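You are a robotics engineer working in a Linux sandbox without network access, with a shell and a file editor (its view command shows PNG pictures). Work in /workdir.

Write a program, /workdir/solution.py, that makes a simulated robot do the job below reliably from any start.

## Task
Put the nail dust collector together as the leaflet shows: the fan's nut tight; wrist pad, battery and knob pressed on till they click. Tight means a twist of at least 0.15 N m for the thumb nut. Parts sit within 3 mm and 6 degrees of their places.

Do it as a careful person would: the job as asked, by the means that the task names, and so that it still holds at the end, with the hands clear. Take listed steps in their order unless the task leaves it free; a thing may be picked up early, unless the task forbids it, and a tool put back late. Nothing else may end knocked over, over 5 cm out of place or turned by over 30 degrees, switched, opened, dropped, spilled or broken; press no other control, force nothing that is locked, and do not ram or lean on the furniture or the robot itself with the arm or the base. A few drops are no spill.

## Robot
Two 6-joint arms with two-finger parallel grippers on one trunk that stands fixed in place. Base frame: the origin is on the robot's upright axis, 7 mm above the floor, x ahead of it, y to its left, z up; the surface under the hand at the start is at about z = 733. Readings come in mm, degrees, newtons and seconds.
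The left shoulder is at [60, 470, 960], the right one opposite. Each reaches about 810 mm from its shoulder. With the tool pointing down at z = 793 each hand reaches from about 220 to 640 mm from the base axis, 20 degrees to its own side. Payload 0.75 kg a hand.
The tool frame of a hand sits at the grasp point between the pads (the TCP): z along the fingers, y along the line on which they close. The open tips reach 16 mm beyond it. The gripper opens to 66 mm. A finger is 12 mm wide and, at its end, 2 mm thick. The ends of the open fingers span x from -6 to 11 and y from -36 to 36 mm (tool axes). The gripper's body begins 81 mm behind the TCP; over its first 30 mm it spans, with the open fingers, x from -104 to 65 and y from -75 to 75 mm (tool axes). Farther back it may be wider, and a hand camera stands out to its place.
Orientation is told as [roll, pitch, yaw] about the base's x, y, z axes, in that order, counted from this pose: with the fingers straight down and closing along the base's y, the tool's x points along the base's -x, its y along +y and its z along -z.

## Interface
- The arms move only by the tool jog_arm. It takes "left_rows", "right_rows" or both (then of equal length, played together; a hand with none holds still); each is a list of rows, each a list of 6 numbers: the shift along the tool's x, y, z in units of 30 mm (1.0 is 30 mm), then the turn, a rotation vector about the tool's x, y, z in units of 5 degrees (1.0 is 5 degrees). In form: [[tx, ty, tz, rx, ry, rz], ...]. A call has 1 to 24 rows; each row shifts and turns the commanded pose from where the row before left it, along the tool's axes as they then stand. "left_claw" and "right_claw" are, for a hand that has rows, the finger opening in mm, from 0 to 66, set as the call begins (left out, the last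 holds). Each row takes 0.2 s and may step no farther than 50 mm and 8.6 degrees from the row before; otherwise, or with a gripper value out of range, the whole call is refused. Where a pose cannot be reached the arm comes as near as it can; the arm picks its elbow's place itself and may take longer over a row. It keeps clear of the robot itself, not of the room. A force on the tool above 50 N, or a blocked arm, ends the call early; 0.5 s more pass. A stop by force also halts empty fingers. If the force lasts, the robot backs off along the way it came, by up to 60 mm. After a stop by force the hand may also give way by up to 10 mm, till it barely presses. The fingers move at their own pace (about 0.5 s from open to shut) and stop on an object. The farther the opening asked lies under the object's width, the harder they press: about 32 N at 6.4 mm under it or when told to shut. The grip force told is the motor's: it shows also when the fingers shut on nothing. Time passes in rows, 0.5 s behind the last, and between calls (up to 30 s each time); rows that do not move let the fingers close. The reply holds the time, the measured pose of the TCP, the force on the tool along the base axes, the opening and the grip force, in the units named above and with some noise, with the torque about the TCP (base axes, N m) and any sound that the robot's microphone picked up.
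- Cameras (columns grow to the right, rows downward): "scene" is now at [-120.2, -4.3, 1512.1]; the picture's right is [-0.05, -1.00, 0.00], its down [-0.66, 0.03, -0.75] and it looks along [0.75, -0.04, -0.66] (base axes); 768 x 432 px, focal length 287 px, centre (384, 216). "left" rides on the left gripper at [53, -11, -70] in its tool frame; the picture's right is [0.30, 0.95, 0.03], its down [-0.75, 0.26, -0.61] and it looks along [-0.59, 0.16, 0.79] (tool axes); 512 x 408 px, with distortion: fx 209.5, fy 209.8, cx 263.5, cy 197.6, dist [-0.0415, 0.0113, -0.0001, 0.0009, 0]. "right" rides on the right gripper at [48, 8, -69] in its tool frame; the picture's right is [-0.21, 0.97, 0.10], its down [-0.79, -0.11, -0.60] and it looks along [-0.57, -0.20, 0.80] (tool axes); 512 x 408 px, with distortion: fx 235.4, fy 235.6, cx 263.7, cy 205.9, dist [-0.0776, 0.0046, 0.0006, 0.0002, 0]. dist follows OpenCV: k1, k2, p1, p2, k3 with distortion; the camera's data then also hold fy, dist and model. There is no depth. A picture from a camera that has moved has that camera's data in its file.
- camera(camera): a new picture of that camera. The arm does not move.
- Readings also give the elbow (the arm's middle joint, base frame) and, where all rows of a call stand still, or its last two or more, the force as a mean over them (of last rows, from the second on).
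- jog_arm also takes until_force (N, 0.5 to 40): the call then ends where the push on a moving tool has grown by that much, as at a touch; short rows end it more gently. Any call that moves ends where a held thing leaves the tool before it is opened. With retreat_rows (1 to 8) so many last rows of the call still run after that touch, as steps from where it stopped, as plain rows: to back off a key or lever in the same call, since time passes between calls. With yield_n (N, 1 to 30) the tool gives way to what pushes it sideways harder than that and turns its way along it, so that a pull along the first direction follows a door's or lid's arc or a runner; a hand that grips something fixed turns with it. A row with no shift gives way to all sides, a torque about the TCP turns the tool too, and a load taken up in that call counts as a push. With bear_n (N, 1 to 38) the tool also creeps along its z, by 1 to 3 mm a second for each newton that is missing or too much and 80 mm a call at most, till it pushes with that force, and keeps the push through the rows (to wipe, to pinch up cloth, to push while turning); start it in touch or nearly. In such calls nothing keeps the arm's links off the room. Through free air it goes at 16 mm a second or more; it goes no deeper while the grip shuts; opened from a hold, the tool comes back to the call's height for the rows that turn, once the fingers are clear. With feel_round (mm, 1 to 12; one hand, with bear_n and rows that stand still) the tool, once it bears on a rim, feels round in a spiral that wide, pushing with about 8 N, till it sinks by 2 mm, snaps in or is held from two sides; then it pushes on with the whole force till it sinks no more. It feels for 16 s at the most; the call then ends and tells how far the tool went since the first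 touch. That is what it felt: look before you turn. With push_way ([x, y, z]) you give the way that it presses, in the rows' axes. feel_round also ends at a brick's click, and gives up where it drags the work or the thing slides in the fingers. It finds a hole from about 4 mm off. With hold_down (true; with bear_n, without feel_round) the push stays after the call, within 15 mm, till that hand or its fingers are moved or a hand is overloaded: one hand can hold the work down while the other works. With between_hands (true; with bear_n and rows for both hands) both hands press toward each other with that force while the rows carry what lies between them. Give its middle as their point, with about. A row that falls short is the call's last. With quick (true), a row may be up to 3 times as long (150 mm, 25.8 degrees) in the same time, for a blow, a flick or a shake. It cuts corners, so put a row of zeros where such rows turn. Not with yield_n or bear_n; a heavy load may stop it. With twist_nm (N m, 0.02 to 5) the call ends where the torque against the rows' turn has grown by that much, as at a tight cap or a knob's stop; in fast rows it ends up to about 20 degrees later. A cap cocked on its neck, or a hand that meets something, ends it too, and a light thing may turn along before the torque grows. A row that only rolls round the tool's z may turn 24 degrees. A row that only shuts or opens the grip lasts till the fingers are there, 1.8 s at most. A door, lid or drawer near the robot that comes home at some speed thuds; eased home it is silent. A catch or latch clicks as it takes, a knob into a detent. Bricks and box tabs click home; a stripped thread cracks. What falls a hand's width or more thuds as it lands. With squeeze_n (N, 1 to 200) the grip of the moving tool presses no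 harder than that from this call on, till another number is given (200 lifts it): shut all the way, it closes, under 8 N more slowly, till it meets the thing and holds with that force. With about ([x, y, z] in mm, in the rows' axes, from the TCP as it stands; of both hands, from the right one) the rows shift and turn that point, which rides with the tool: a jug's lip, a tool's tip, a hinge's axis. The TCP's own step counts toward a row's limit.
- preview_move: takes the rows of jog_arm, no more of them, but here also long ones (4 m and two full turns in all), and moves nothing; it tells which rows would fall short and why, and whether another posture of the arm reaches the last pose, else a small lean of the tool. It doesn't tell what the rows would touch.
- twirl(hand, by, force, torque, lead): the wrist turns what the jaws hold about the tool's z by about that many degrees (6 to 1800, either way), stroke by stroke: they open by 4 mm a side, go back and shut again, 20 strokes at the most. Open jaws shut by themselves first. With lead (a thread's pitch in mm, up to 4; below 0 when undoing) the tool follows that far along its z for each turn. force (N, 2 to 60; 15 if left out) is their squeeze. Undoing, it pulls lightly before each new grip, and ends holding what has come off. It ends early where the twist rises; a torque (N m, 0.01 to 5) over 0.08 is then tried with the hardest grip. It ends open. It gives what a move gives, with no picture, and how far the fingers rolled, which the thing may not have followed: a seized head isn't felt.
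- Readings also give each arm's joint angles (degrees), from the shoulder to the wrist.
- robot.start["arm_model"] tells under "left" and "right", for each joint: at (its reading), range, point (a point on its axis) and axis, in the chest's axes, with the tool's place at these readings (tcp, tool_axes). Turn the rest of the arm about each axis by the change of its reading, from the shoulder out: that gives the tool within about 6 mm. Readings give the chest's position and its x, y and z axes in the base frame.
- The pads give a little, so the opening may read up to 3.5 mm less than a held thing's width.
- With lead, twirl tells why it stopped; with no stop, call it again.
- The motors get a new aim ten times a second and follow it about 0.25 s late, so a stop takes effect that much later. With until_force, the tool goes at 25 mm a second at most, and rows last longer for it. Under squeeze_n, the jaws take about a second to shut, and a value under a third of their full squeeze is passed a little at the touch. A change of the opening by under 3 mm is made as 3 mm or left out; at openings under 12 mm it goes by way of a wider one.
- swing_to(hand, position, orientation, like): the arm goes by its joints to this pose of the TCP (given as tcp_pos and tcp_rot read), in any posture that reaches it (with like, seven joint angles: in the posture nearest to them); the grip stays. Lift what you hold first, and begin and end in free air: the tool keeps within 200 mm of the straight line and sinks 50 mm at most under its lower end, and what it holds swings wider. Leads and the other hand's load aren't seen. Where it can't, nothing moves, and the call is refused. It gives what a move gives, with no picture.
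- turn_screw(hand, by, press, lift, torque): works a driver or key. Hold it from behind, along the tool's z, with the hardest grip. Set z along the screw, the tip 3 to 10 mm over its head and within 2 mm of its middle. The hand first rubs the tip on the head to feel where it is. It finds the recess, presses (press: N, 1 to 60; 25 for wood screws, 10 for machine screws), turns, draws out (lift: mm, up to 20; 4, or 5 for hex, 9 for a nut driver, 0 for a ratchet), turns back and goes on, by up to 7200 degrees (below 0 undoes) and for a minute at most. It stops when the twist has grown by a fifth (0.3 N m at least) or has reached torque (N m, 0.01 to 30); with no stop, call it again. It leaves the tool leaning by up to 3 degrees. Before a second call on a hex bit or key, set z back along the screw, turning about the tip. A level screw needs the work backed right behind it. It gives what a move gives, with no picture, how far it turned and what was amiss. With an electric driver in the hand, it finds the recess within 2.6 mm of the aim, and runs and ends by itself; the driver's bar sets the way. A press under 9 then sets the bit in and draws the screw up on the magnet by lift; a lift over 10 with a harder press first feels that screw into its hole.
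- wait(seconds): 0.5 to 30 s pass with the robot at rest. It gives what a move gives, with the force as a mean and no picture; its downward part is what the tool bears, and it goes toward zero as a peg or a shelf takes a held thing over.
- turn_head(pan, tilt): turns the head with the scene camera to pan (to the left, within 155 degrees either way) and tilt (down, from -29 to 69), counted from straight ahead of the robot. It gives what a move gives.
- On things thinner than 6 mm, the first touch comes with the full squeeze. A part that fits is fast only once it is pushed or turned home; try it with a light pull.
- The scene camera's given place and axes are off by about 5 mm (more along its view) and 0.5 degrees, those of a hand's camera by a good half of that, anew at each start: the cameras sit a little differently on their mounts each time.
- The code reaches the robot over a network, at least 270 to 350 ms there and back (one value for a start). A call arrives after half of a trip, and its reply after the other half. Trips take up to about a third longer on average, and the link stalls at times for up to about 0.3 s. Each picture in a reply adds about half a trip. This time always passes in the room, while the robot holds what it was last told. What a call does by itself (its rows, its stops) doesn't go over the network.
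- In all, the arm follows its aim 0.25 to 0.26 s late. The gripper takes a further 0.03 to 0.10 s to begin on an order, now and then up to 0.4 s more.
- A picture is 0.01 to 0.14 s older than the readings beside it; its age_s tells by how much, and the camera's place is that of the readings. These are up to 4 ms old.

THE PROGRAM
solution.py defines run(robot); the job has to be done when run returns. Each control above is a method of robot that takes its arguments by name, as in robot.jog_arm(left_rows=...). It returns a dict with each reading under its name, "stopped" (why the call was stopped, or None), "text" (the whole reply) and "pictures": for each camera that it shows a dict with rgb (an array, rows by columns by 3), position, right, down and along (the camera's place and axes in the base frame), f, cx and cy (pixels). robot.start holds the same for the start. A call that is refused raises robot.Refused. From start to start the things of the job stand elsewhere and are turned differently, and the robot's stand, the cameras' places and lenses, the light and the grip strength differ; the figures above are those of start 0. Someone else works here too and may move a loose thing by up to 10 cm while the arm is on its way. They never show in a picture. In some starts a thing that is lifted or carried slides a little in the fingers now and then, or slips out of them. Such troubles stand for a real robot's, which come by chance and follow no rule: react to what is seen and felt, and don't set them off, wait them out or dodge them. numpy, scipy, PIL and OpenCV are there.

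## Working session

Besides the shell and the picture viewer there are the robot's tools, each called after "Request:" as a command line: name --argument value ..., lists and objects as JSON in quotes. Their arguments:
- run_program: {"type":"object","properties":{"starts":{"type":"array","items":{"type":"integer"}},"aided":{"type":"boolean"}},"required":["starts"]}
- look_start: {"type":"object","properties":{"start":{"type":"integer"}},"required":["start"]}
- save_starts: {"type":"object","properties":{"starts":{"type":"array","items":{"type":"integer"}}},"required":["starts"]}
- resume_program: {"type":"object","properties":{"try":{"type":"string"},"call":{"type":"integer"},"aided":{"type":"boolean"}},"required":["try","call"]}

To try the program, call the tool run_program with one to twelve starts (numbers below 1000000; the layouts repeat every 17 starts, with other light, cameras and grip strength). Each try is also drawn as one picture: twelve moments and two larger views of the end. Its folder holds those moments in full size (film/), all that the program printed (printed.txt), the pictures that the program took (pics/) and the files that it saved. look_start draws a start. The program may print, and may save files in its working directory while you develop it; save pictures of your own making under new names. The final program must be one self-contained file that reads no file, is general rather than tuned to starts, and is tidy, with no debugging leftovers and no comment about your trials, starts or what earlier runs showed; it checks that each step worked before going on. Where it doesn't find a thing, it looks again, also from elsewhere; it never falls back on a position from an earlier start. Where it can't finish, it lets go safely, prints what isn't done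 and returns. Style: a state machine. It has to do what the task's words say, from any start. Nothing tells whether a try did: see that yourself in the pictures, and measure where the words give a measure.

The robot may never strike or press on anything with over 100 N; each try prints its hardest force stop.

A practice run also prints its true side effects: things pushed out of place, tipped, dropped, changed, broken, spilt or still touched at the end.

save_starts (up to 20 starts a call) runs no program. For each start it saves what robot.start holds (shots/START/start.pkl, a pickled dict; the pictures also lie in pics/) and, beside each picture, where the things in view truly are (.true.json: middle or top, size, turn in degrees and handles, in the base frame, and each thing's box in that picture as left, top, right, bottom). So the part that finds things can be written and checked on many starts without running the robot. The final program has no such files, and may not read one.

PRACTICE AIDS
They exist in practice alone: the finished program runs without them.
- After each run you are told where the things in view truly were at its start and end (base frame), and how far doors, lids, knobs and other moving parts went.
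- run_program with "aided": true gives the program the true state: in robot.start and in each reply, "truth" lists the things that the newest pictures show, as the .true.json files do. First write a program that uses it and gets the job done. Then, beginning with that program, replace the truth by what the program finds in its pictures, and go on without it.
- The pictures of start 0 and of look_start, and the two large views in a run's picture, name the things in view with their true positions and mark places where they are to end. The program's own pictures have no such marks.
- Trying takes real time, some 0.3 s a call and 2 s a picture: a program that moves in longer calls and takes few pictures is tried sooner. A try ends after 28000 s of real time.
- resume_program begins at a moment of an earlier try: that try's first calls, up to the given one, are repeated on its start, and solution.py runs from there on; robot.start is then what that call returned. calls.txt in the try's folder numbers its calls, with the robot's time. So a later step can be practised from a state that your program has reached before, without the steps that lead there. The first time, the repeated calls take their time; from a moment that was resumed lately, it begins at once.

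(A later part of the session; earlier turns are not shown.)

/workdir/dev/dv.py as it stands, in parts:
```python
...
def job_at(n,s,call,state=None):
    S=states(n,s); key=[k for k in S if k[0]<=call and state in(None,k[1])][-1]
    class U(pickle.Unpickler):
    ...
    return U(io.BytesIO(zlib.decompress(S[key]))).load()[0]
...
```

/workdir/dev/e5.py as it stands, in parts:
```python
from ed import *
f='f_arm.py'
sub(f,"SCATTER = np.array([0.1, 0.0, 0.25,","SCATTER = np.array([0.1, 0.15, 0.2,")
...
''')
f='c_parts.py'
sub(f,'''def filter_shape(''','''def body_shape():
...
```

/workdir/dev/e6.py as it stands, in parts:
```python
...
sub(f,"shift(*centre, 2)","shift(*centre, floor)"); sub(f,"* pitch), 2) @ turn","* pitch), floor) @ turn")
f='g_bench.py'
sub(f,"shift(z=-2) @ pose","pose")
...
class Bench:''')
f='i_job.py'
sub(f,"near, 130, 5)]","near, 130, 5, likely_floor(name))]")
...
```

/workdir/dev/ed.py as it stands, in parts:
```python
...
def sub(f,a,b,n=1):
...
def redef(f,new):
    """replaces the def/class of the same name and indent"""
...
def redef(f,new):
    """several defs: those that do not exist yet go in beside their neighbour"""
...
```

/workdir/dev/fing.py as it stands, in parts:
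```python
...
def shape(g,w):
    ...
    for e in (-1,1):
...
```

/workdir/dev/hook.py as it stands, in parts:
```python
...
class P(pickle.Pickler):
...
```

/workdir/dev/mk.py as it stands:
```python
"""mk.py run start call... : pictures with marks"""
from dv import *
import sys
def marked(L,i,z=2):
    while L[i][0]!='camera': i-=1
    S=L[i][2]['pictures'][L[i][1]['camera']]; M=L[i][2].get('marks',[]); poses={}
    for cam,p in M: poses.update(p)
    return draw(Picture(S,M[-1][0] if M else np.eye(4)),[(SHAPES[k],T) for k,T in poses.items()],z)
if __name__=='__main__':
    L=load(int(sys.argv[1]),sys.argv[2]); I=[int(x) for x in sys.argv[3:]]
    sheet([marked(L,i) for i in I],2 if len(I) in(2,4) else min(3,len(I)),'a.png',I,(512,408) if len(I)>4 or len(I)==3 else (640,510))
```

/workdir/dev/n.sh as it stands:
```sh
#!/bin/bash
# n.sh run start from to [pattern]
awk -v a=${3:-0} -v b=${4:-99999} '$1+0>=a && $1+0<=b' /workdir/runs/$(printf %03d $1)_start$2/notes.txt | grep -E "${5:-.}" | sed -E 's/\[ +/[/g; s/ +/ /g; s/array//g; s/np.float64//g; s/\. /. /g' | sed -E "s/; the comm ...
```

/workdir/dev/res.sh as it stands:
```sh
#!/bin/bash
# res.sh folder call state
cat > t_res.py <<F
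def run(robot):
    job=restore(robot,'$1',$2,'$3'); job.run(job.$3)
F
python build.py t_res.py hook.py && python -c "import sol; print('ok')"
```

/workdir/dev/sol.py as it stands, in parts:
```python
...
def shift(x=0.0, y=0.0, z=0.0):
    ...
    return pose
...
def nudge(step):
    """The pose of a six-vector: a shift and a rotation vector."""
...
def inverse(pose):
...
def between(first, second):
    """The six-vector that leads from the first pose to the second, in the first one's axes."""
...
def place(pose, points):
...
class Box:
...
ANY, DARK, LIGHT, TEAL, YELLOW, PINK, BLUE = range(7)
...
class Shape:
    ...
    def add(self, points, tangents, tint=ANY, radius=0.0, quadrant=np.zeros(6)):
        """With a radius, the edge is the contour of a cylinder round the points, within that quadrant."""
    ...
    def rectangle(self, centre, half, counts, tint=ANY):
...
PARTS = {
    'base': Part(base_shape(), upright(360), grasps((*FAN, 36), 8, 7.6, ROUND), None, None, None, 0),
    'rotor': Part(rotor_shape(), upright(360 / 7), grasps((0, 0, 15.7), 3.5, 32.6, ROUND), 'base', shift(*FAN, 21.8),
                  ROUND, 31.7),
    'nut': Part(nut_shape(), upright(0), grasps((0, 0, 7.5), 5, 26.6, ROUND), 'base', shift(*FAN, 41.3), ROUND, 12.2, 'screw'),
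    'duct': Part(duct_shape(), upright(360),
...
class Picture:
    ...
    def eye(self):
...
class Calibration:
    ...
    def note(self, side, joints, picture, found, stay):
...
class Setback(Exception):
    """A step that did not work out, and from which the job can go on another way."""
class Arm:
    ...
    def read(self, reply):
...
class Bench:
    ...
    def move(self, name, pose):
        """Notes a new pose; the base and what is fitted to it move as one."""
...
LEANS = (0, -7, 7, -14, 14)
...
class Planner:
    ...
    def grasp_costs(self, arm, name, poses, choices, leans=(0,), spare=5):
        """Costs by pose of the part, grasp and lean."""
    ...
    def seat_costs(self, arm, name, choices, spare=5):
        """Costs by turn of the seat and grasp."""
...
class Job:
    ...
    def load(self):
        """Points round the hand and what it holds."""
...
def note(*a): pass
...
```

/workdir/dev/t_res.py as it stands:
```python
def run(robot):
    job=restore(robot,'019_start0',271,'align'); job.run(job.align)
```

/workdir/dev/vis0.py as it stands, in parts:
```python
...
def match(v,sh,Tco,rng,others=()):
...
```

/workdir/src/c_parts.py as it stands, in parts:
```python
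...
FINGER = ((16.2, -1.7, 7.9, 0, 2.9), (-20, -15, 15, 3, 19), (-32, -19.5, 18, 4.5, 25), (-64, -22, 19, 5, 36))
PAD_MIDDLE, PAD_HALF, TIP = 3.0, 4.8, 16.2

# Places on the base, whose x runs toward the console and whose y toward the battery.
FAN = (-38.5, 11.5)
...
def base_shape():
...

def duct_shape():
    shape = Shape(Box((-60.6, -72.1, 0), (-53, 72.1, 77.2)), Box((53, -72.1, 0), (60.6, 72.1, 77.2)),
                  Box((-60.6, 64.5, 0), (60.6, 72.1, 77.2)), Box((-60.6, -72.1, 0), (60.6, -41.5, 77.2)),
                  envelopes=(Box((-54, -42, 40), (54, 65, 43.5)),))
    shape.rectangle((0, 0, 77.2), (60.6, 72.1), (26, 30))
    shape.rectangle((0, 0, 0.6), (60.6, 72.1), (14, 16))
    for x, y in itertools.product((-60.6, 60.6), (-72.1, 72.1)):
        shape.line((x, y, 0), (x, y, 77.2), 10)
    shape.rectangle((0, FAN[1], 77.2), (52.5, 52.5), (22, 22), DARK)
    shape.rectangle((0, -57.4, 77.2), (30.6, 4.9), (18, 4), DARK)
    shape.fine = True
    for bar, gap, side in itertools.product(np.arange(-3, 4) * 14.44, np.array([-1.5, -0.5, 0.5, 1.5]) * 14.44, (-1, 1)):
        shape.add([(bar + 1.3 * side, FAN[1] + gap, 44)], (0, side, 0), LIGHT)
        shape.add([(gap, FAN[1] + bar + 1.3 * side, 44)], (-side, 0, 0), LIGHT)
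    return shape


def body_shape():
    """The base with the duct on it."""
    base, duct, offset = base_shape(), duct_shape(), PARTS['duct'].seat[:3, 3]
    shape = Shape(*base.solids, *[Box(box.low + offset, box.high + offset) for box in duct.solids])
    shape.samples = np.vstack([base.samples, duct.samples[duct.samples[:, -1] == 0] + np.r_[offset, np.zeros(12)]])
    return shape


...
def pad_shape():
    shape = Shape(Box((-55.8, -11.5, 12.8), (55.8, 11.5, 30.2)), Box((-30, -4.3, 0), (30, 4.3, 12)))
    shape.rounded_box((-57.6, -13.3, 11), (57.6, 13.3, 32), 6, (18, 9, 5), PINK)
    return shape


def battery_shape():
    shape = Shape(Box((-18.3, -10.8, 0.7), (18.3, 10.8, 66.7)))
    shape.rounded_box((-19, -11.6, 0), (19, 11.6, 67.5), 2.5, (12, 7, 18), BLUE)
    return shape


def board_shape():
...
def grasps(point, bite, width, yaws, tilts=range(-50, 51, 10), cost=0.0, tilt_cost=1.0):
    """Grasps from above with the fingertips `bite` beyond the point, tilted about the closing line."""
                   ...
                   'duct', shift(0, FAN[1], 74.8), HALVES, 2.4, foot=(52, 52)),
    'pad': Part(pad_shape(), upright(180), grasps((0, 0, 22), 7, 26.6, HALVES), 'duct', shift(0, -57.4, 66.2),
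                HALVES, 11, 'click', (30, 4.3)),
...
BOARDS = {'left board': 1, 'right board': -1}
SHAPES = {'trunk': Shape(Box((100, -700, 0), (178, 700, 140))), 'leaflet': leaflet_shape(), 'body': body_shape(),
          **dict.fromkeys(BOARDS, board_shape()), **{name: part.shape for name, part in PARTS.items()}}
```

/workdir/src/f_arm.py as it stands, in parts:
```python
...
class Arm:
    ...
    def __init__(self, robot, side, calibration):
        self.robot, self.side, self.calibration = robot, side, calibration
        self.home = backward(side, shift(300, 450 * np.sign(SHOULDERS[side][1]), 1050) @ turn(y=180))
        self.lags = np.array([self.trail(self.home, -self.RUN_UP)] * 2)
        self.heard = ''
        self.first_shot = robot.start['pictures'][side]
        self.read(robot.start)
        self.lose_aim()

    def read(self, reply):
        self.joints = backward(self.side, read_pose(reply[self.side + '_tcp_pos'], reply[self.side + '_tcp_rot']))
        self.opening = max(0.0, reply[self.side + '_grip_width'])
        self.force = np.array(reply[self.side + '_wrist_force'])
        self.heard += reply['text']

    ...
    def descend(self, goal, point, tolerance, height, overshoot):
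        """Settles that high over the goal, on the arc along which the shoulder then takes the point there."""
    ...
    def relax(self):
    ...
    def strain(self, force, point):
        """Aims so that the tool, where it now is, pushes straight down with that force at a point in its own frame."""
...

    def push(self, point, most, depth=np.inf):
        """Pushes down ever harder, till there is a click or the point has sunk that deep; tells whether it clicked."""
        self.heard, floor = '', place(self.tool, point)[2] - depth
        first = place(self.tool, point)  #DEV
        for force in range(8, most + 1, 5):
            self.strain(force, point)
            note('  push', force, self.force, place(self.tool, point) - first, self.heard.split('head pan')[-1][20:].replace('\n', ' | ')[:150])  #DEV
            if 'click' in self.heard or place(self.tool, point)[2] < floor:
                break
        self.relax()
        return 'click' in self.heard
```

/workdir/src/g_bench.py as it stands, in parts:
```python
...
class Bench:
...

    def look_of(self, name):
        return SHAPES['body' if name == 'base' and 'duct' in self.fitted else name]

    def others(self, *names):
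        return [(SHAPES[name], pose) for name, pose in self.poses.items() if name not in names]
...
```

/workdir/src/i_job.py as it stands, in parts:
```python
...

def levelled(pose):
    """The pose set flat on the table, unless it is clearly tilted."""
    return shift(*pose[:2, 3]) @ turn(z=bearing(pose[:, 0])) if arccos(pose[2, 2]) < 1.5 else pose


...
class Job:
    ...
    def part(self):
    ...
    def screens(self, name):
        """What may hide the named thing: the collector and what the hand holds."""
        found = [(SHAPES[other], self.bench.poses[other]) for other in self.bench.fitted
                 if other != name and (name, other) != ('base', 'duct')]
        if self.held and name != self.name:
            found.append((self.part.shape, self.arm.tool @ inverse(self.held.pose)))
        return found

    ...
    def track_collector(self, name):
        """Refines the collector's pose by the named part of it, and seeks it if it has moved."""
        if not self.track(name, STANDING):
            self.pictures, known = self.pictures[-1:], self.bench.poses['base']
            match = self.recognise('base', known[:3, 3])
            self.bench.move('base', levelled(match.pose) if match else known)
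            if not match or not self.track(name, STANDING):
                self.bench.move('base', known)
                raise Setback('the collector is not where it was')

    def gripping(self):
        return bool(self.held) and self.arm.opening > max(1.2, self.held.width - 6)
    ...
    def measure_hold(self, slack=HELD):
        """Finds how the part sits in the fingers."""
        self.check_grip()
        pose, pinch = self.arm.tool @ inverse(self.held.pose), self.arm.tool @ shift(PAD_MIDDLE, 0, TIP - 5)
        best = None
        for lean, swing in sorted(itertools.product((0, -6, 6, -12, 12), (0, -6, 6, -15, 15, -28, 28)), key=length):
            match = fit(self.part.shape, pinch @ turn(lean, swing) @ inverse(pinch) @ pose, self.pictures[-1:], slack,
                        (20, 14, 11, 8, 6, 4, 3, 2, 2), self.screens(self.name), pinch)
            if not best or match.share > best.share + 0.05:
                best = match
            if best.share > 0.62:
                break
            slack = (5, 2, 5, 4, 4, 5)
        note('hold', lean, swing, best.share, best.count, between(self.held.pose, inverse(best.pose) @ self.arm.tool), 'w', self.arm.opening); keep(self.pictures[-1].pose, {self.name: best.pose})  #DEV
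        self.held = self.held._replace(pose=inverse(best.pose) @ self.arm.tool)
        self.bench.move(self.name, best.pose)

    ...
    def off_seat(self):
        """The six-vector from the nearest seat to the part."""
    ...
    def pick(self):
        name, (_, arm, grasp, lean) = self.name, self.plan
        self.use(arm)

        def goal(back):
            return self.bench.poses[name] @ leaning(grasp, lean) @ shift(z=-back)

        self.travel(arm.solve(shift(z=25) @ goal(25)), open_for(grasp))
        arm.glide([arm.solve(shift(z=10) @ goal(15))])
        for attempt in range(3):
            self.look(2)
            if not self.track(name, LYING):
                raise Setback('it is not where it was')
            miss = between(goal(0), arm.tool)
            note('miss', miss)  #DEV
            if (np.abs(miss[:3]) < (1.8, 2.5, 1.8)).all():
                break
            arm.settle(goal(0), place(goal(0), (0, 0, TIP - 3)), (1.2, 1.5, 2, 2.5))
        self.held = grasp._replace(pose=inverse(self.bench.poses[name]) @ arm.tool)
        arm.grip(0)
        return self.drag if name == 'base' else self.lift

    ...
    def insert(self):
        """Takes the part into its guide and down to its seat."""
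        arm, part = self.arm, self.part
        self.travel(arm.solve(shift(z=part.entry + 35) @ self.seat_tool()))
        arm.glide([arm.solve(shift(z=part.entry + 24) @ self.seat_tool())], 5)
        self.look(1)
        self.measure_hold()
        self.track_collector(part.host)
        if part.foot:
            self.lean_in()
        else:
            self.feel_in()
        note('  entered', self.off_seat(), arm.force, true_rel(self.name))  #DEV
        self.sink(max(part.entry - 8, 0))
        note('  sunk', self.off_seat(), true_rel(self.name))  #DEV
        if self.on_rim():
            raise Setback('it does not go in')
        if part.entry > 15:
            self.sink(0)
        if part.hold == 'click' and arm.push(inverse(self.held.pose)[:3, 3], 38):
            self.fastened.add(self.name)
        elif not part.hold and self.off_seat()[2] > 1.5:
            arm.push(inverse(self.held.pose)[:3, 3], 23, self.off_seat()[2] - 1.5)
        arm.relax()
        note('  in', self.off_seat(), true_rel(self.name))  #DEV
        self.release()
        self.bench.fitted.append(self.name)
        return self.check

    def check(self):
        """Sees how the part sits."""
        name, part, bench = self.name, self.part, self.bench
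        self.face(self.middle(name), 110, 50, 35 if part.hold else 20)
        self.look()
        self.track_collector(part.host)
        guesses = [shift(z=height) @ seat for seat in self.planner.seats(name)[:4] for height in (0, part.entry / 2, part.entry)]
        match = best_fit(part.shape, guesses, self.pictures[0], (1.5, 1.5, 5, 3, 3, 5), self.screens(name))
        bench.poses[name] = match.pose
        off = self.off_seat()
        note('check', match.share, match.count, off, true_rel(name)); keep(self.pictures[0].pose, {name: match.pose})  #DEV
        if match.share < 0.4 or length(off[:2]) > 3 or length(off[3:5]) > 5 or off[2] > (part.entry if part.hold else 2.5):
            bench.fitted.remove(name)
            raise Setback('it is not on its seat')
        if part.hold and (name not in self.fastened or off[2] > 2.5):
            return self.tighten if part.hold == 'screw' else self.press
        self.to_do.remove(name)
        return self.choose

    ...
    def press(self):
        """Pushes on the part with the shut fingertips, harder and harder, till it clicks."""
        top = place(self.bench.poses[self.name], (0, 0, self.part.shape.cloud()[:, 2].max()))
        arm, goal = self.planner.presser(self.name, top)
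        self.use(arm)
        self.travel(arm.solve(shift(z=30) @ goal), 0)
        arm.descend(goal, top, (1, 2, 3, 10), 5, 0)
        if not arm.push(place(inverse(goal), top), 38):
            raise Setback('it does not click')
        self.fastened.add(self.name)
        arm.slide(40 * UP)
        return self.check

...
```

```bash
cd /workdir/dev; W=170 ./n.sh 26 0 | grep -vE "moved [01]|settled|follow|track|miss|== (find|prepare|pick|lift|choose)|name" | head -170
```

```text
0 == align teal filter right
2 hold 0 0 0.85 142 [0 0 -0.1 -0.1 -0.1 0 ] w 6.60
2 == insert teal filter right
5 hold 0 0 0.88 142 [0 0 0 -0.1 0 -0.1] w 6.60
12 leant [-52 -52 0] [1. 0.2 -0.6 -0.5 0.4 0.6] [-4.2 -6.3 4.4]
13 entered [-1.3 -0.5 27.7 1.5 -1.1 0.5] [-0.7 -0.8 -0.4] (T([-37.1, 13.1, 93.4]), -180.0, 2)
14 sink [0.8 0.8 21.4 -0.1 -0.1 0.7] [-5.3 -6. 0.5] (T([-38.6, 11.4, 87.4]), -180.0, 2)
15 hold 0 0 0.75 144 [-0.3 -0.2 0.1 -1.4 1.2 -0.3] w 6.60
15 sunk [1.1 0.4 21.5 -1.4 -1.3 0.4] (T([-38.6, 11.4, 87.4]), -180.0, 2)
16 sink [-0.1 1.1 10.7 0 0.1 0.5] [0.3 1.4 1.7] (T([-37.6, 11.1, 76.4]), -180.0, 0)
17 sink [0.4 1. 1.2 0 0 0.4] [1. 1.2 3.8] (T([-38.8, 10.4, 67.3]), -180.0, 0)
18 hold 0 0 0.68 144 [0 0 0.1 0.1 0.1 0.1] w 6.60
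19 in [0.5 1.2 1. 0.1 0 0.5] (T([-38.8, 10.4, 67.3]), -180.0, 0)
21 == check teal filter right
23 check 0.85 240 [-0.3 -0.5 0.7 0.7 0.2 0 ] (T([-38.8, 10.4, 67.3]), -180.0, 0)
27 recognise yellow filter 0.83 268 268 [441.3 -204.6 6.5 -0.3 0.2 104.4] moved 7.04
29 plan 1.49 right tilt 10.00 lean 0 at [-5.1 0 24.4]
37 hold 0 0 0.76 147 [-0.6 -0.3 0.1 0 0 -0.1] w 6.60
37 == align yellow filter right
39 hold 0 0 0.74 148 [0 0.3 0 0.3 0 0 ] w 6.60
39 == insert yellow filter right
42 hold 0 0 0.76 148 [0 0 0 0 0 -0.] w 6.60
46 leant [52 52 0] [1.3 0.5 -0.7 0.7 -1.2 -0.3] [-2.4 -5. 0.9]
47 entered [1.4 1.3 14.6 -1.4 1.2 -0.4] [0.4 1.4 0.4] (T([-37.1, 13.1, 96.5]), 0.0, 2)
48 sink [-0.9 -0.5 12.8 -0.1 0.5 0 ] [-5.2 -8.1 3.2] (T([-39.8, 10.7, 94.5]), 0.0, 1)
49 hold 0 0 0.76 147 [0 0 0 0.3 0 0 ] w 6.60
49 sunk [-0.9 -0.6 12.8 -0.3 0.5 -0.1] (T([-39.8, 10.7, 94.5]), 0.0, 1)
50 sink [-0.9 -0.5 12.7 -0.2 0.5 -0.1] [-3.6 -4.8 5.5] (T([-39.8, 10.7, 94.5]), 0.0, 1)
51 hold 0 0 0.75 147 [0 0.1 0 0.1 0 0 ] w 6.60
52 push 8 [-2. -3. 5.] [-1.6 -2. -6.4] 
53 push 13 [4.9 3.6 10.3] [-1.4 -2.9 -11.3] 
55 in [1.1 1.5 1. 0 0.1 -0.5] (T([-37.1, 13.1, 82.4]), 0.0, 0)
57 == check yellow filter right
59 check 0.85 242 [0.6 0.4 1.2 0.1 -0.3 -0.1] (T([-37.1, 13.1, 82.4]), 0.0, 0)
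63 recognise grille 0.99 284 284 [622.1 -142. 4.9 0 0.1 115.9] moved 9.98
65 plan 5.53 right tilt 30.00 lean 0 at [0 3.4 24.7]
79 hold 12 28 0.56 188 [-1. 0.7 0.7 -0.1 0.8 0 ] w 33.60
79 == align grille right
81 hold 12 28 0.62 191 [0.9 0 -0.6 0.1 -0.5 0 ] w 33.60
81 == insert grille right
84 hold 6 6 0.63 191 [0 0.1 -0.1 0 0.1 0 ] w 33.60
88 leant [52 52 0] [-1. 0.2 -0.2 0 -0.5 0.1] [-1.6 -0.7 2.6]
89 entered [1.2 0.2 1.4 -1.1 0 -0.1] [-0.5 0.5 2. ] (T([-36.8, 14. , 99.5]), 0.0, 0)
90 sink [-0.6 -0.5 -0.3 -0.3 0.1 -0.1] [-3.9 -4.6 1.2] (T([-38.3, 12.3, 98.5]), 0.0, 0)
91 hold 0 6 0.78 182 [0.1 -0.1 0.5 -0.2 -0.8 0.2] w 33.60
91 sunk [-0.6 0 0.1 0.5 0.4 0 ] (T([-38.3, 12.3, 98.5]), 0.0, 0)
92 in [-0.8 -0.1 0 0.5 0.5 0.1] (T([-38.3, 12.3, 98.5]), 0.0, 0)
94 == check grille right
96 check 0.89 274 [-0.7 0.1 0 -1.4 0.1 0 ] (T([-39.3, 12.6, 98.5]), 0.0, 0)
102 relay inf inf 0
102 SETBACK no grasp reaches it
102 == recover pad right
111 relay inf inf 0
111 SETBACK no grasp reaches it
111 == recover pad right
120 relay inf inf 0
120 SETBACK no grasp reaches it
120 == recover pad right
129 relay inf inf 0
129 SETBACK no grasp reaches it
129 == recover pad right
138 relay inf inf 0
138 SETBACK no grasp reaches it
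138 cpu 36.38
```

```bash
cd /workdir/dev; W=170 ./n.sh 26 0 96 103; cat > q1.py <<'E'
from dv import *
sol.note=print
job=job_at(26,0,102,'prepare'); P=job.planner
for n,p in job.bench.poses.items(): print(n,between(np.eye(4),p))
for a in job.arms:
    print(P.seat_costs(a,'pad',PARTS['pad'].grasps).min(0)); print(P.grasp_costs(a,'pad',[job.bench.poses['pad']],PARTS['pad'].grasps,LEANS)[0].min(1))
E
python q1.py; python mk.py 26 0 100 102 96 79
```

```text
96 track duct 0.59 0.59 190 all 0.58 194 [-0.6 -0.6 0.1 0 0 0.2]
96 check 0.89 274 [-0.7 0.1 0 -1.4 0.1 0 ] (T([-39.3, 12.6, 98.5]), 0.0, 0)
96 == choose grille right
98 follow [0.94, 0.94, 0.6, 0.48] [0.9 5.2 0.5 0.1 0.1 -1.1]
98 == find pad right
100 recognise pad 0.83 59 64 [636.7 -286.9 4.3 -3.7 -0.2 104. ] moved 12.22
102 track pad 0.91 0.91 45 all 0.87 104 [-0.1 -0.1 2.9 -0.9 -1.3 0 ]
102 == prepare pad right
102 relay inf inf 0
102 SETBACK no grasp reaches it
102 == recover pad right
base [ 350.71  -48.83   -0.48   -0.12    0.04 -164.29]
rotor [ 391.28  -49.39   20.86   -0.25   -0.27 -132.33]
nut [ 390.77  -50.06   42.36    0.58    1.07 -164.28]
duct [ 387.96  -38.38   15.75   -0.42    0.19 -164.69]
teal filter [ 391.38  -49.03   59.65   -0.02   -0.84 -164.67]
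yellow filter [ 390.85  -50.11   75.73   -0.84   -0.09 -164.82]
grille [ 392.04  -49.48   90.53   -0.53    2.24 -164.63]
trunk [0. 0. 0. 0. 0. 0.]
leaflet [805.93  77.5    1.55  -0.01   0.   -83.6 ]
pad [ 636.65 -286.9     7.13   -3.14   -1.92  104.01]
battery [404.78 418.85  14.35 -89.82  -6.61   6.61]
knob [ 695.36 -246.77    2.75    0.      0.      0.  ]
left board [ 506.54  327.43    0.      0.02   -0.01 -103.3 ]
right board [ 518.53 -255.77    0.      0.     -0.01  -76.81]
[inf inf inf inf inf inf inf inf inf inf inf inf inf inf inf inf inf inf inf inf inf inf]
[inf inf inf inf inf inf inf inf inf inf inf inf inf inf inf inf inf inf inf inf inf inf]
[inf inf inf inf inf inf inf inf inf inf inf inf inf inf inf inf inf inf inf inf inf inf]
[ inf 5.72 3.45 2.76 2.59 2.66 3.03 5.39 6.19  inf  inf  inf  inf 5.97 5.32 2.93 2.63 2.6  2.83 5.3  5.87  inf]
```

View /workdir/pics/a.png

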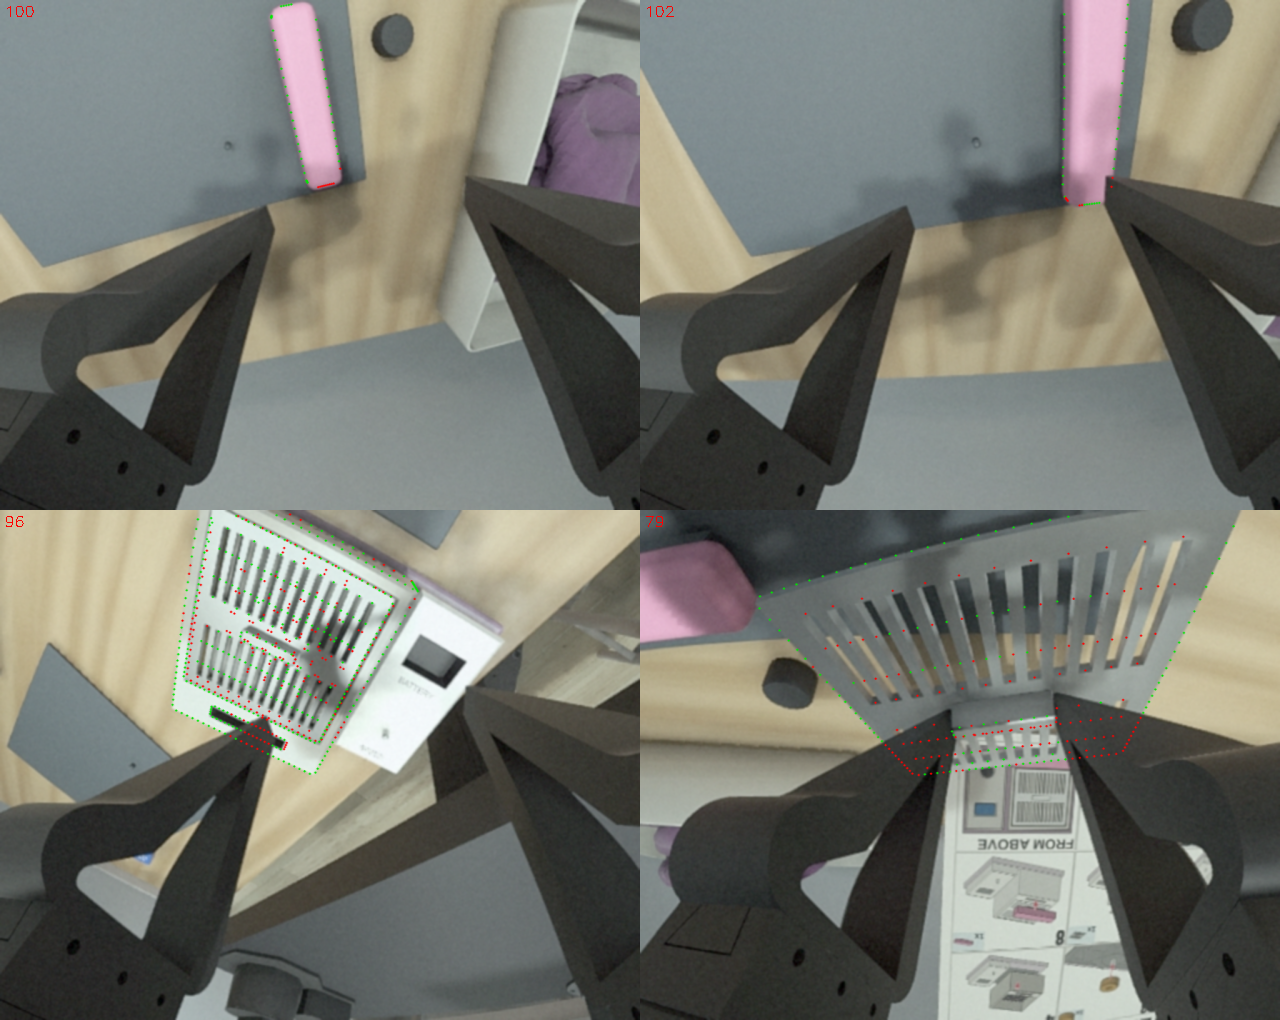

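```bash
cd /workdir/dev; cat > p.py <<'E'
from ed import *
sub('i_job.py','''                raise Setback('the collector is not where it was')
''','''                raise Setback('the collector is not where it was')
        self.bench.move('base', levelled(self.bench.poses['base']))
''')
sub('i_job.py','''        self.to_do.remove(name)
''','''        bench.poses[name] = match.pose @ inverse(nudge(off)) @ nudge(off * (1, 1, 0, 0, 0, 1))
        self.to_do.remove(name)
''')
sub('i_job.py','''        self.held = grasp._replace(pose=inverse(self.bench.poses[name]) @ arm.tool)
''','''        miss = between(self.bench.poses[name] @ grasp.pose @ PINCH, arm.tool @ PINCH)
        self.held = grasp._replace(pose=grasp.pose @ PINCH @ nudge(miss * (1, 0, 1, 0, 1, 0)) @ inverse(PINCH))
''')
sub('i_job.py','self.arm.tool @ shift(PAD_MIDDLE, 0, TIP - 5)','self.arm.tool @ PINCH')
sub('c_parts.py','''PAD_MIDDLE, PAD_HALF, TIP = 3.0, 4.8, 16.2
''','''PAD_MIDDLE, PAD_HALF, TIP = 3.0, 4.8, 16.2
PINCH = shift(PAD_MIDDLE, 0, TIP - 5)
''')
sub('c_parts.py','grasps((0, 0, 22), 7, 26.6','grasps((0, 0, 22), 6, 26.6')
E
python p.py; ./res.sh 026_start0 94 check
python - <<'E'
s=open('t_res.py').read().replace("; job.run",""";b=job.bench
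    b.move('base',levelled(b.poses['base']))
    for n in b.fitted[1:-1]:
        job.name=n; off=job.off_seat(); b.poses[n]=b.poses[n]@inverse(nudge(off))@nudge(off*(1,1,0,0,0,1))
    job.name='grille'; job.run""")
open('t_res.py','w').write(s)
E
python build.py t_res.py hook.py; sed -n 90,97p ../runs/026_start0/calls.txt | cut -c1-100; head -3 ../runs/026_start0/calls.txt | cut -c1-200;  tail -2 ../runs/026_start0/calls.txt | cut -c1-200
```

```text
ok
90 215.3 s jog_arm
91 216.4 s swing_to
92 216.7 s camera
93 219.3 s jog_arm
94 221.7 s jog_arm
95 224.6 s jog_arm
96 224.8 s camera
97 231.0 s jog_arm
1 1.4 s swing_to
2 3.5 s swing_to
3 4.9 s turn_head
408 918.9 s jog_arm
409 919.2 s camera
```

Request:
resume_program --try "026_start0" --call 365 --aided true

```text
start 0: the program ran to its end; ended at 1109 s after 135 calls; force stops 0; side effects: dc pad is still touched; picture: runs/027_start0/film.png
truly, at the start (base frame, mm): dust collector base middle [526.0, 29.0, 759.0], turned -168.0 degrees; black fan rotor middle [584.0, 183.0, 748.0], turned -47.0 degrees; white fan duct middle [508.0, 364.0, 777.0], turned 47.0 degrees; teal carbon filter middle [477.0, -335.0, 746.0], turned 8.0 degrees; yellow pleated filter middle [435.0, -205.0, 746.0], turned 104.0 degrees; metal grille middle [615.0, -144.0, 746.0], turned 116.0 degrees; thumb nut middle [403.0, 164.0, 739.0], turned -66.0 degrees; pink wrist pad middle [627.0, -289.0, 756.0], turned -76.0 degrees; blue battery pack middle [389.0, 451.0, 750.0], turned -170.0 degrees; black speed knob middle [690.0, -240.0, 741.0], turned -60.0 degrees; duct board middle [499.0, 330.0, 740.0], turned -103.0 degrees
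truly, at the end (base frame, mm): dust collector base middle [346.0, -49.0, 759.0], turned -165.0 degrees; white fan duct middle [382.0, -39.0, 788.0], turned -165.0 degrees; yellow pleated filter middle [385.0, -51.0, 815.0], turned -165.0 degrees; metal grille middle [386.0, -50.0, 831.0], turned -165.0 degrees; pink wrist pad middle [367.0, 15.0, 832.0], turned -165.0 degrees; blue battery pack middle [389.0, 451.0, 750.0], turned -170.0 degrees; black speed knob middle [690.0, -240.0, 741.0], turned -60.0 degrees; filter board middle [514.0, -249.0, 742.0], turned -76.0 degrees; duct board middle [499.0, 330.0, 740.0], turned -103.0 degrees; leaflet middle [795.0, 80.0, 865.0], turned -83.0 degrees
pad: it does not go in
pad: it does not click
pad: it does not click
pad: it does not click
pad: it does not click
```

```bash
cd /workdir/dev; cat > s.sh <<'E'
#!/bin/bash
W=${W:-170} ./n.sh "$@" | grep -vE "^[0-9]+ (moved [01]|settled|follow|track|miss|\{|roll|== (prepare|pick|lift|choose|insert))"
E
chmod +x s.sh; ./s.sh 27 0 | head -150
```

```text
0 == check grille right
2 check 0.89 267 [-1.5 -0.2 -1.6 -1.7 -0.4 0.2] (T([-39.3, 12.6, 98.5]), 0.0, 0)
4 == find pad right
6 recognise pad 0.95 64 64 [636.4 -287.5 6.4 -4.6 -0.4 104. ] moved 11.80
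8 plan 4.29 right tilt 10.00 lean -7 at [-4.7 0 32.3]
17 hold 0 0 1.00 35 [0 -0.6 0.5 -1.9 -0.1 0.2] w 26.20
17 == align pad right
20 hold 0 0 0.89 35 [-0.4 0.1 0.1 -0.1 0.4 0.2] w 26.20
23 hold 0 0 0.86 35 [0.4 -0.1 0.3 -0.2 -1. -0.3] w 26.20
27 leant [-30 -4.3 0 ] [0.9 0.4 3.8 -0.5 0.5 0.1] [-1.4 -3.7 3.7]
28 entered [-1. -1.3 11.8 6.6 -3.9 0.1] [0 1.1 2.7] (T([-43.6, -42.4, 110.5]), -1.0, 8)
29 sink [2.4 0.8 11.5 0.4 -0.9 0.1] [-4.4 -7.7 3.9] (T([-47.8, -46.5, 110.5]), -1.0, 2)
30 hold 0 0 0.85 34 [-0.2 0.1 0.3 0.1 1.8 -0.7] w 25.90
30 sunk [1.7 0.9 11.7 0.5 0.8 -0.7] (T([-47.8, -46.5, 110.5]), -1.0, 2)
30 SETBACK it does not go in
30 == recover pad right
35 == align pad right
38 hold 0 0 1.00 35 [-0.1 0.1 0 0.1 0.2 0.1] w 25.90
41 hold 0 0 0.80 35 [0.1 0 -0.1 -0.1 -0.1 0 ] w 25.90
44 leant [-30 -4.3 0 ] [0.5 -1.2 0 -0.9 0.7 -0.2] [-1.5 -2.6 0.3]
45 entered [-0.5 -0.7 9.3 6.5 -3.7 -0.1] [0.8 0.5 1.1] (T([-36.2, -53.7, 107.5]), -1.0, 7)
46 sink [0.8 0.2 3.1 0.2 -0.1 0.1] [-3.1 -7.4 -0.6] (T([-39. , -56.1, 101.5]), 0.0, 0)
47 hold 0 0 0.89 35 [0 0 0.1 0 -0.1 0 ] w 25.90
47 sunk [0.8 0.1 3.2 0.2 -0.2 0.1] (T([-39. , -56.1, 101.5]), 0.0, 0)
48 push 8 [2.2 4.2 10.3] [-0.2 -0.4 -2.8] heard: snap
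49 push 13 [0.6 1.9 19.1] [-0.1 -0.4 -2.7] 
50 push 18 [-0.8 0.9 23.1] [0.1 -0.6 -2.5] 
51 push 23 [4.6 9.1 30.6] [0.1 -0.6 -2.6] 
52 push 28 [3.5 8.2 35.1] [0.1 -0.6 -2.6] 
53 push 33 [3.7 8.5 36.6] [0.3 -0.8 -3.2] 
54 push 38 [3. 7.1 37.9] [0.2 -0.9 -5. ] 
56 in [0.2 0.1 -2.1 0.2 -0.8 0.1] (T([-38. , -56.4, 99.5]), 0.0, 0)
58 == check pad right
60 check 0.95 64 [-0.4 -1. -1.1 1.4 -0.9 0.3] (T([-38.3, -57.4, 99.5]), 0.0, 0)
60 == press pad right
68 push 8 [3.5 -5.1 17.8] [0 0.2 0 ] 
69 push 13 [2.1 -3.3 19. ] [0.1 0.2 0.1] 
70 push 18 [-0.1 -0.4 19. ] [-0.1 0.6 0.1] 
71 push 23 [3.3 -3.9 27.9] [-0.3 0.7 0.3] 
72 push 28 [2.8 -3.4 32. ] [-0.3 0.8 0.3] 
73 push 33 [2.5 -2.5 42. ] [-0.3 1.1 0.3] 
74 push 38 [6.4 -8.6 45.4] [-0.3 1.1 0.3] 
75 SETBACK it does not click
75 == recover pad left
79 == check pad left
81 check 0.89 46 [0.1 0.8 0.6 -1. 0 0.2] (T([-38.3, -57.4, 99.5]), 0.0, 0)
81 == press pad left
88 push 8 [0.4 1.5 12.4] [0 0.3 -0.1] 
89 push 13 [3.2 -4.4 18.1] [-0.1 0.4 -0.1] 
90 push 18 [2.6 -1.1 23.6] [-0.2 0.6 0 ] 
91 push 23 [2.2 -2.6 31.6] [-0.2 0.9 0 ] 
92 push 28 [4.8 -6.3 33.5] [-0.2 0.9 0.1] 
93 push 33 [3.3 -5.2 37.4] [-0.2 0.9 0.1] 
94 push 38 [7.1 -9. 46.3] [-0.2 1. 0.2] 
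95 SETBACK it does not click
95 == recover pad left
99 == check pad left
101 check 0.98 63 [-1. -1.1 0.1 1.2 -0.3 -0.1] (T([-37.3, -57.6, 99.5]), 0.0, 0)
101 == press pad left
110 push 8 [3.4 -3.4 16.4] [0.1 0.1 -0.2] 
111 push 13 [0.8 -0.4 19.5] [0.1 0.1 -0.1] 
112 push 18 [1.8 -2.8 24.1] [0.2 0.2 -0.1] 
113 push 23 [5.1 -6. 30.4] [0.1 0.3 -0.1] 
114 push 28 [5. -4.8 35.5] [0.2 0.3 0 ] 
115 push 33 [5. -6.6 39.3] [0.2 0.3 0 ] 
116 push 38 [7.4 -9.3 45.8] [0.4 0.6 0.3] 
117 SETBACK it does not click
117 == recover pad left
121 == check pad left
123 check 1.00 60 [-0.8 1. 0.4 -1.3 -0.2 0 ] (T([-37. , -56.7, 99.5]), 0.0, 0)
123 == press pad left
128 push 8 [2.9 -4.3 15.9] [0.1 0 -0.2] 
129 push 13 [0.2 0 15.6] [0.1 0.2 -0.2] 
130 push 18 [0.2 -0.4 23. ] [0.1 0.5 -0.1] 
131 push 23 [3.5 -3.5 27.7] [0.1 0.5 0 ] 
132 push 28 [2.7 -2.4 33.6] [0.1 0.7 -0.4] 
133 push 33 [4.6 -5.9 38. ] [0.1 0.6 -0.2] 
134 push 38 [4.5 -5.7 45.9] [0.1 0.8 -0.3] 
135 SETBACK it does not click
135 cpu 21.24
```

```bash
cd /workdir/dev; W=170 ./n.sh 27 0 0 62 "track duct|follow"; python mk.py 27 0 20 23 38 41
```

```text
2 track duct 0.54 0.61 184 all 0.54 193 [-0.1 -0.1 -0.1 0 0 0 ]
4 follow [0.95, 0.95, 0.6, 0.46] [0.4 4.9 0 0 0 -0.9]
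20 track duct 0.48 0.76 110 all 0.75 110 [-8.8 10.6 0 0 0 0.4]
23 track duct hidden 0
35 follow [0.95, 0.95, 0.61, 0.48] [9. -6. 0 0 0 -1.2]
38 track duct 0.49 0.67 102 all 0.67 100 [8.2 -11.1 0 0 0 -0.7]
41 track duct hidden 14
60 track duct 0.51 0.51 53 all 0.51 53 [0.1 0.6 0 0 0 0.1]
```

View /workdir/pics/a.png

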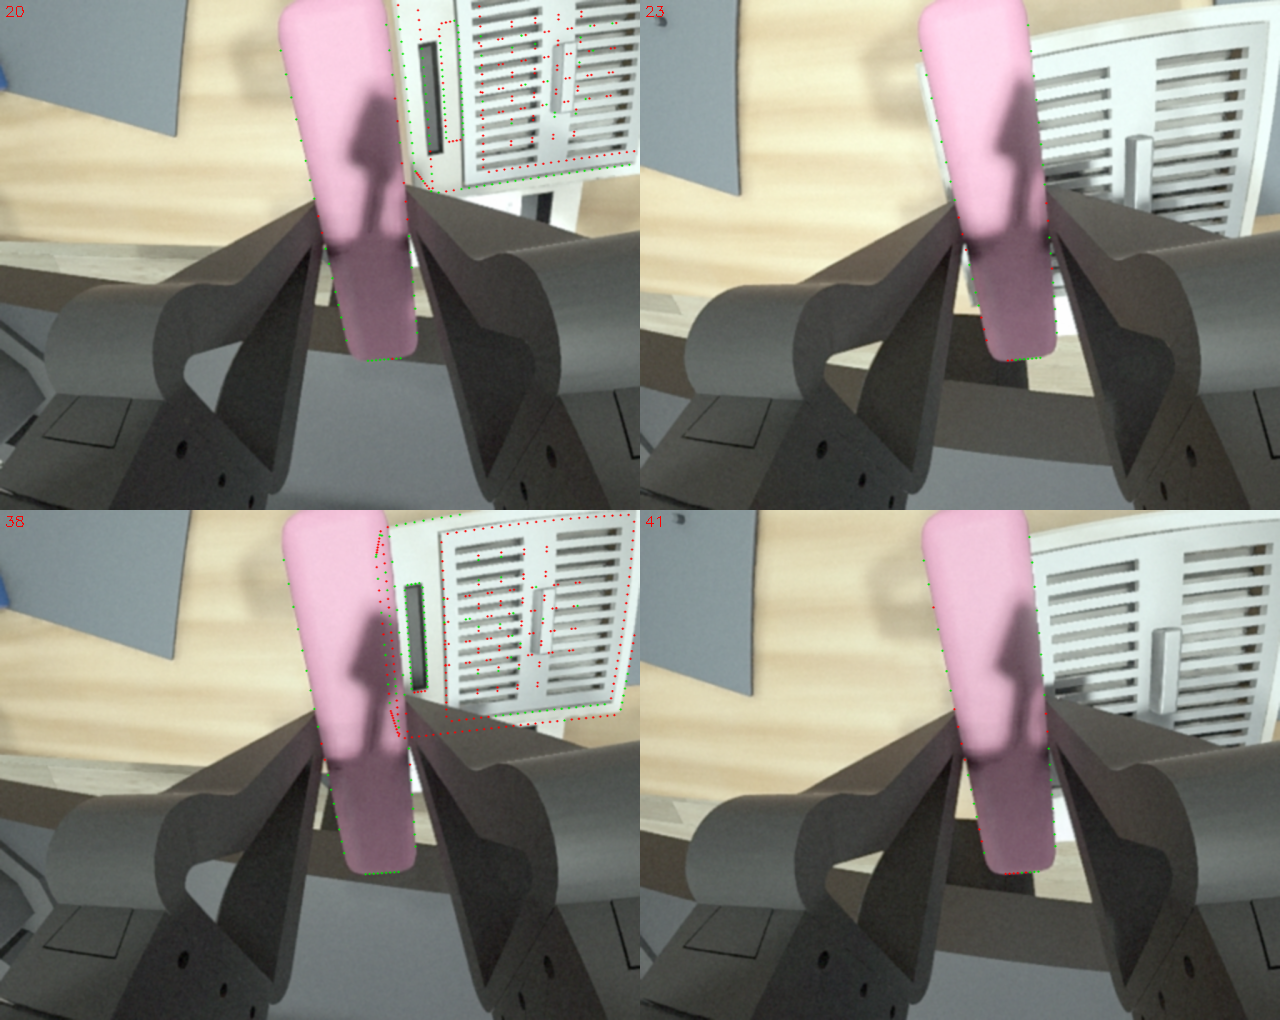

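```bash
cd /workdir/dev; cat ../src/b_outline.py; python - <<'E'
from dv import *
import re
from collections import Counter
c=Counter()
for d in glob.glob('/workdir/runs/*/log.pkl'):
    if int(d.split('/')[3][:3])>=17:
        for n,k,o in pickle.load(open(d,'rb')): c.update(re.findall('heard.*',o['text']))
print(c)
E
```

```text
# ---------------------------------------------------------------- edge models

# How the inner side of an edge differs from the outer one, as weights on log(red, green, blue).
ANY, DARK, LIGHT, TEAL, YELLOW, PINK, BLUE = range(7)
TINTS = np.array([[0, 0, 0], [-.2, -.2, -.2], [.2, .2, .2], [-1, .9, .1], [.5, .5, -1],
                  [1.1, -1.8, .7], [-.3, -.7, 1]], np.float32)


class Shape:
    """Sampled edges of a thing, and solids that fill it. Edges run anticlockwise round their inner side."""

    def __init__(self, *solids, envelopes=()):
        self.opaque, self.solids = solids, solids + envelopes
        self.samples = np.zeros((0, 15))
        self.fine = False  # edges added while this is set show only from near by

    def add(self, points, tangents, tint=ANY, radius=0.0, quadrant=np.zeros(6)):
        """With a radius, the edge is the contour of a cylinder round the points, within that quadrant."""
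        rows = np.full((len(points), 15), float(self.fine))
        rows[:, :3], rows[:, 3:6], rows[:, 6], rows[:, 7], rows[:, 8:14] = points, tangents, tint, radius, quadrant
        self.samples = np.vstack([self.samples, rows])

    def line(self, start, end, count, *look):
        start, end = np.array(start, float), np.array(end, float)
        shares = (np.arange(count) + 0.75) / (count + 0.5)
        self.add(start + shares[:, None] * (end - start), unit(end - start), *look)

    def rectangle(self, centre, half, counts, tint=ANY):
        corners = np.array([[-1, -1, 0], [1, -1, 0], [1, 1, 0], [-1, 1, 0]]) * [*half, 0] + centre
        for i in range(4):
            self.line(corners[i], corners[(i + 1) % 4], counts[i % 2], tint)

    def circle(self, centre, radius, count, *look):
        self.add(ring(count) * radius + centre, np.cross([0, 0, 1], ring(count)), *look)

    def rod(self, start, end, count, *look):
        self.line(start, end, count, *look)
        self.line(end, start, count, *look)

    def rounded_box(self, low, high, radius, counts, tint=ANY, underside=True):
        ends = {-1: np.array(low, float) + radius, 1: np.array(high, float) - radius}
        for i, side_j, side_k in itertools.product(range(3), (-1, 1), (-1, 1)):
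            j, k = (i + 1) % 3, (i + 2) % 3
            quadrant = np.r_[side_j * np.eye(3)[j], side_k * np.eye(3)[k]]
            if underside or min(quadrant[2], quadrant[5]) >= 0:
                start, end = ends[-1].copy(), ends[1].copy()
                start[[j, k]] = end[[j, k]] = ends[side_j][j], ends[side_k][k]
                self.rod(start, end, counts[i], tint, radius, quadrant)

    def hides(self, points, eye):
        return np.any([solid.hides(points, eye) for solid in self.solids], 0)

    def distance(self, points):
        return np.min([solid.distance(points) for solid in self.solids], 0)

    def cloud(self):
        return np.vstack([solid.cloud() for solid in self.solids])

    def seen_from(self, pose, eye):
        """Points, tangents and tints of the edges that show from the eye when the shape is at the pose."""
        eye = place(inverse(pose), eye)
        points, tangents, tints, radii, first, second, fine = np.split(self.samples, [3, 6, 7, 8, 11, 14], 1)
        toward = eye - points
        toward -= tangents * (toward * tangents).sum(1, keepdims=True)
        sine = np.minimum(radii / (length(toward)[:, None] + 1e-9), 1)
        outward = unit(toward) * sine + np.cross(tangents, unit(toward)) * np.sqrt(1 - sine ** 2)
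        points = points + outward * radii
        shown = ((outward * first).sum(1) >= 0) & ((outward * second).sum(1) >= 0) & (sine[:, 0] < 0.8)
        shown &= (fine[:, 0] == 0) | (length(eye) < 550)
        for solid in self.opaque:
            shown &= ~solid.hides(points + 0.45 * outward * radii, eye)
        return place(pose, points[shown]), tangents[shown] @ pose[:3, :3].T, tints[shown, 0].astype(int)
Counter({'heard: snap': 1})
```

```bash
cd /workdir/dev; cat > p.py <<'E'
from ed import *
sub('c_parts.py','''def duct_shape():
''','''def duct_shape(covered=False):
''')
sub('c_parts.py','''    shape.rectangle((0, FAN[1], 77.2), (52.5, 52.5), (22, 22), DARK)
    shape.rectangle((0, -57.4, 77.2), (30.6, 4.9), (18, 4), DARK)
''','''    shape.rectangle((0, -57.4, 77.2), (30.6, 4.9), (18, 5), DARK)
    if covered:
        add_slots(shape, FAN[1], 79.4)
        return shape
    shape.rectangle((0, FAN[1], 77.2), (52.5, 52.5), (22, 22), DARK)
''')
sub('c_parts.py','''    shape.fine = True
    for x, y in itertools.product((np.arange(12) - 5.5) * 7.7, (-27, 27)):
        shape.rectangle((x, y, 4.6), (1.9, 18.1), (1, 2), DARK)
''','''    add_slots(shape, 0, 4.6)
''')
sub('c_parts.py','''def duct_shape(''','''def add_slots(shape, middle, height):
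    """Adds the grille's slots to a shape."""
    shape.fine = True
    for x, y in itertools.product((np.arange(12) - 5.5) * 7.7, (-27, 27)):
        shape.rectangle((x, middle + y, height), (1.9, 18.1), (1, 2), DARK)


def duct_shape(''')
sub('c_parts.py','''def body_shape():''','''def body_shape(duct):''')
sub('c_parts.py','''base, duct, offset = base_shape(), duct_shape(), PARTS''','''base, offset = base_shape(), PARTS''')
sub('c_parts.py',"""'body': body_shape(),
          **dict.fromkeys(BOARDS, board_shape()), **{name: part.shape for name, part in PARTS.items()}}""","""**dict.fromkeys(BOARDS, board_shape()),
          **{name: part.shape for name, part in PARTS.items()}}
# How the first part looks once the second is fitted.
LOOKS = {('base', 'duct'): body_shape(duct_shape()), ('base', 'grille'): body_shape(duct_shape(covered=True)),
         ('duct', 'grille'): duct_shape(covered=True)}""")
sub('c_parts.py','Box((-30, -4.3, 0), (30, 4.3, 12)))','''Box((-30, -4.3, 0), (30, 4.3, 12)),
                  envelopes=(Box((-57.6, -13.3, 11), (57.6, 13.3, 32)),))''')
sub('c_parts.py','(18.3, 10.8, 66.7)))','(18.3, 10.8, 66.7)), envelopes=(Box((-19, -11.6, 0), (19, 11.6, 67.5)),))')
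redef('g_bench.py','''
    def look_of(self, name):
        return ([SHAPES[name]] + [LOOKS[name, other] for other in self.fitted if (name, other) in LOOKS])[-1]
''')
sub('i_job.py','''        found = [(SHAPES[other], self.bench.poses[other]) for other in self.bench.fitted
                 if other != name and (name, other) != ('base', 'duct')]''','''        found = [(SHAPES[other], self.bench.poses[other]) for other in self.bench.fitted if other != name and (name, other) not in LOOKS]''')
sub('f_arm.py',"""        self.heard = ''
        self.first""","""        self.clicked = False
        self.first""")
sub('f_arm.py',"self.heard += reply['text']","self.clicked |= any(sound in reply['text'].partition('heard')[2] for sound in ('click', 'snap'))")
redef('f_arm.py','''
    def push(self, point, most, depth=np.inf):
        """Pushes down ever harder, till there is a click or the point has sunk that deep."""
        floor = place(self.tool, point)[2] - depth
        first = place(self.tool, point)  #DEV
        for force in range(6, most + 1, 5):
            if self.clicked or place(self.tool, point)[2] < floor:
                break
            self.strain(force, point)
            note('  push', force, self.force, place(self.tool, point) - first, self.clicked)  #DEV
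        self.relax()
''')
sub('i_job.py','''        if part.hold == 'click' and arm.push(inverse(self.held.pose)[:3, 3], 38):
            self.fastened.add(self.name)
        elif not part.hold and self.off_seat()[2] > 1.5:
            arm.push(inverse(self.held.pose)[:3, 3], 23, self.off_seat()[2] - 1.5)
        arm.relax()
''','''        most, spare = PUSHES[part.hold]
        arm.push(inverse(self.held.pose)[:3, 3], most, self.off_seat()[2] - spare)
        if part.hold == 'click' and arm.clicked:
            self.fastened.add(self.name)
''')
sub('i_job.py','''        if part.foot:
''','''        arm.clicked = False
        if part.foot:
''')
sub('i_job.py','''        arm.descend(goal, top, (1, 2, 3, 10), 5, 0)
        if not arm.push(place(inverse(goal), top), 38):
''','''        arm.clicked = False
        arm.descend(goal, top, (1, 2, 3, 10), 5, 0)
        arm.push(place(inverse(goal), top), 36)
        if not arm.clicked:
''')
sub('i_job.py','''

def levelled''','''# By the way that a part is fastened: how hard it may be pushed while held, and down to what height over its seat.
PUSHES = {None: (21, 1.5), 'screw': (0, 0), 'click': (31, -4)}


def levelled''')
E
python p.py;  ./res.sh 027_start0 17 align
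```

```text
ok
```

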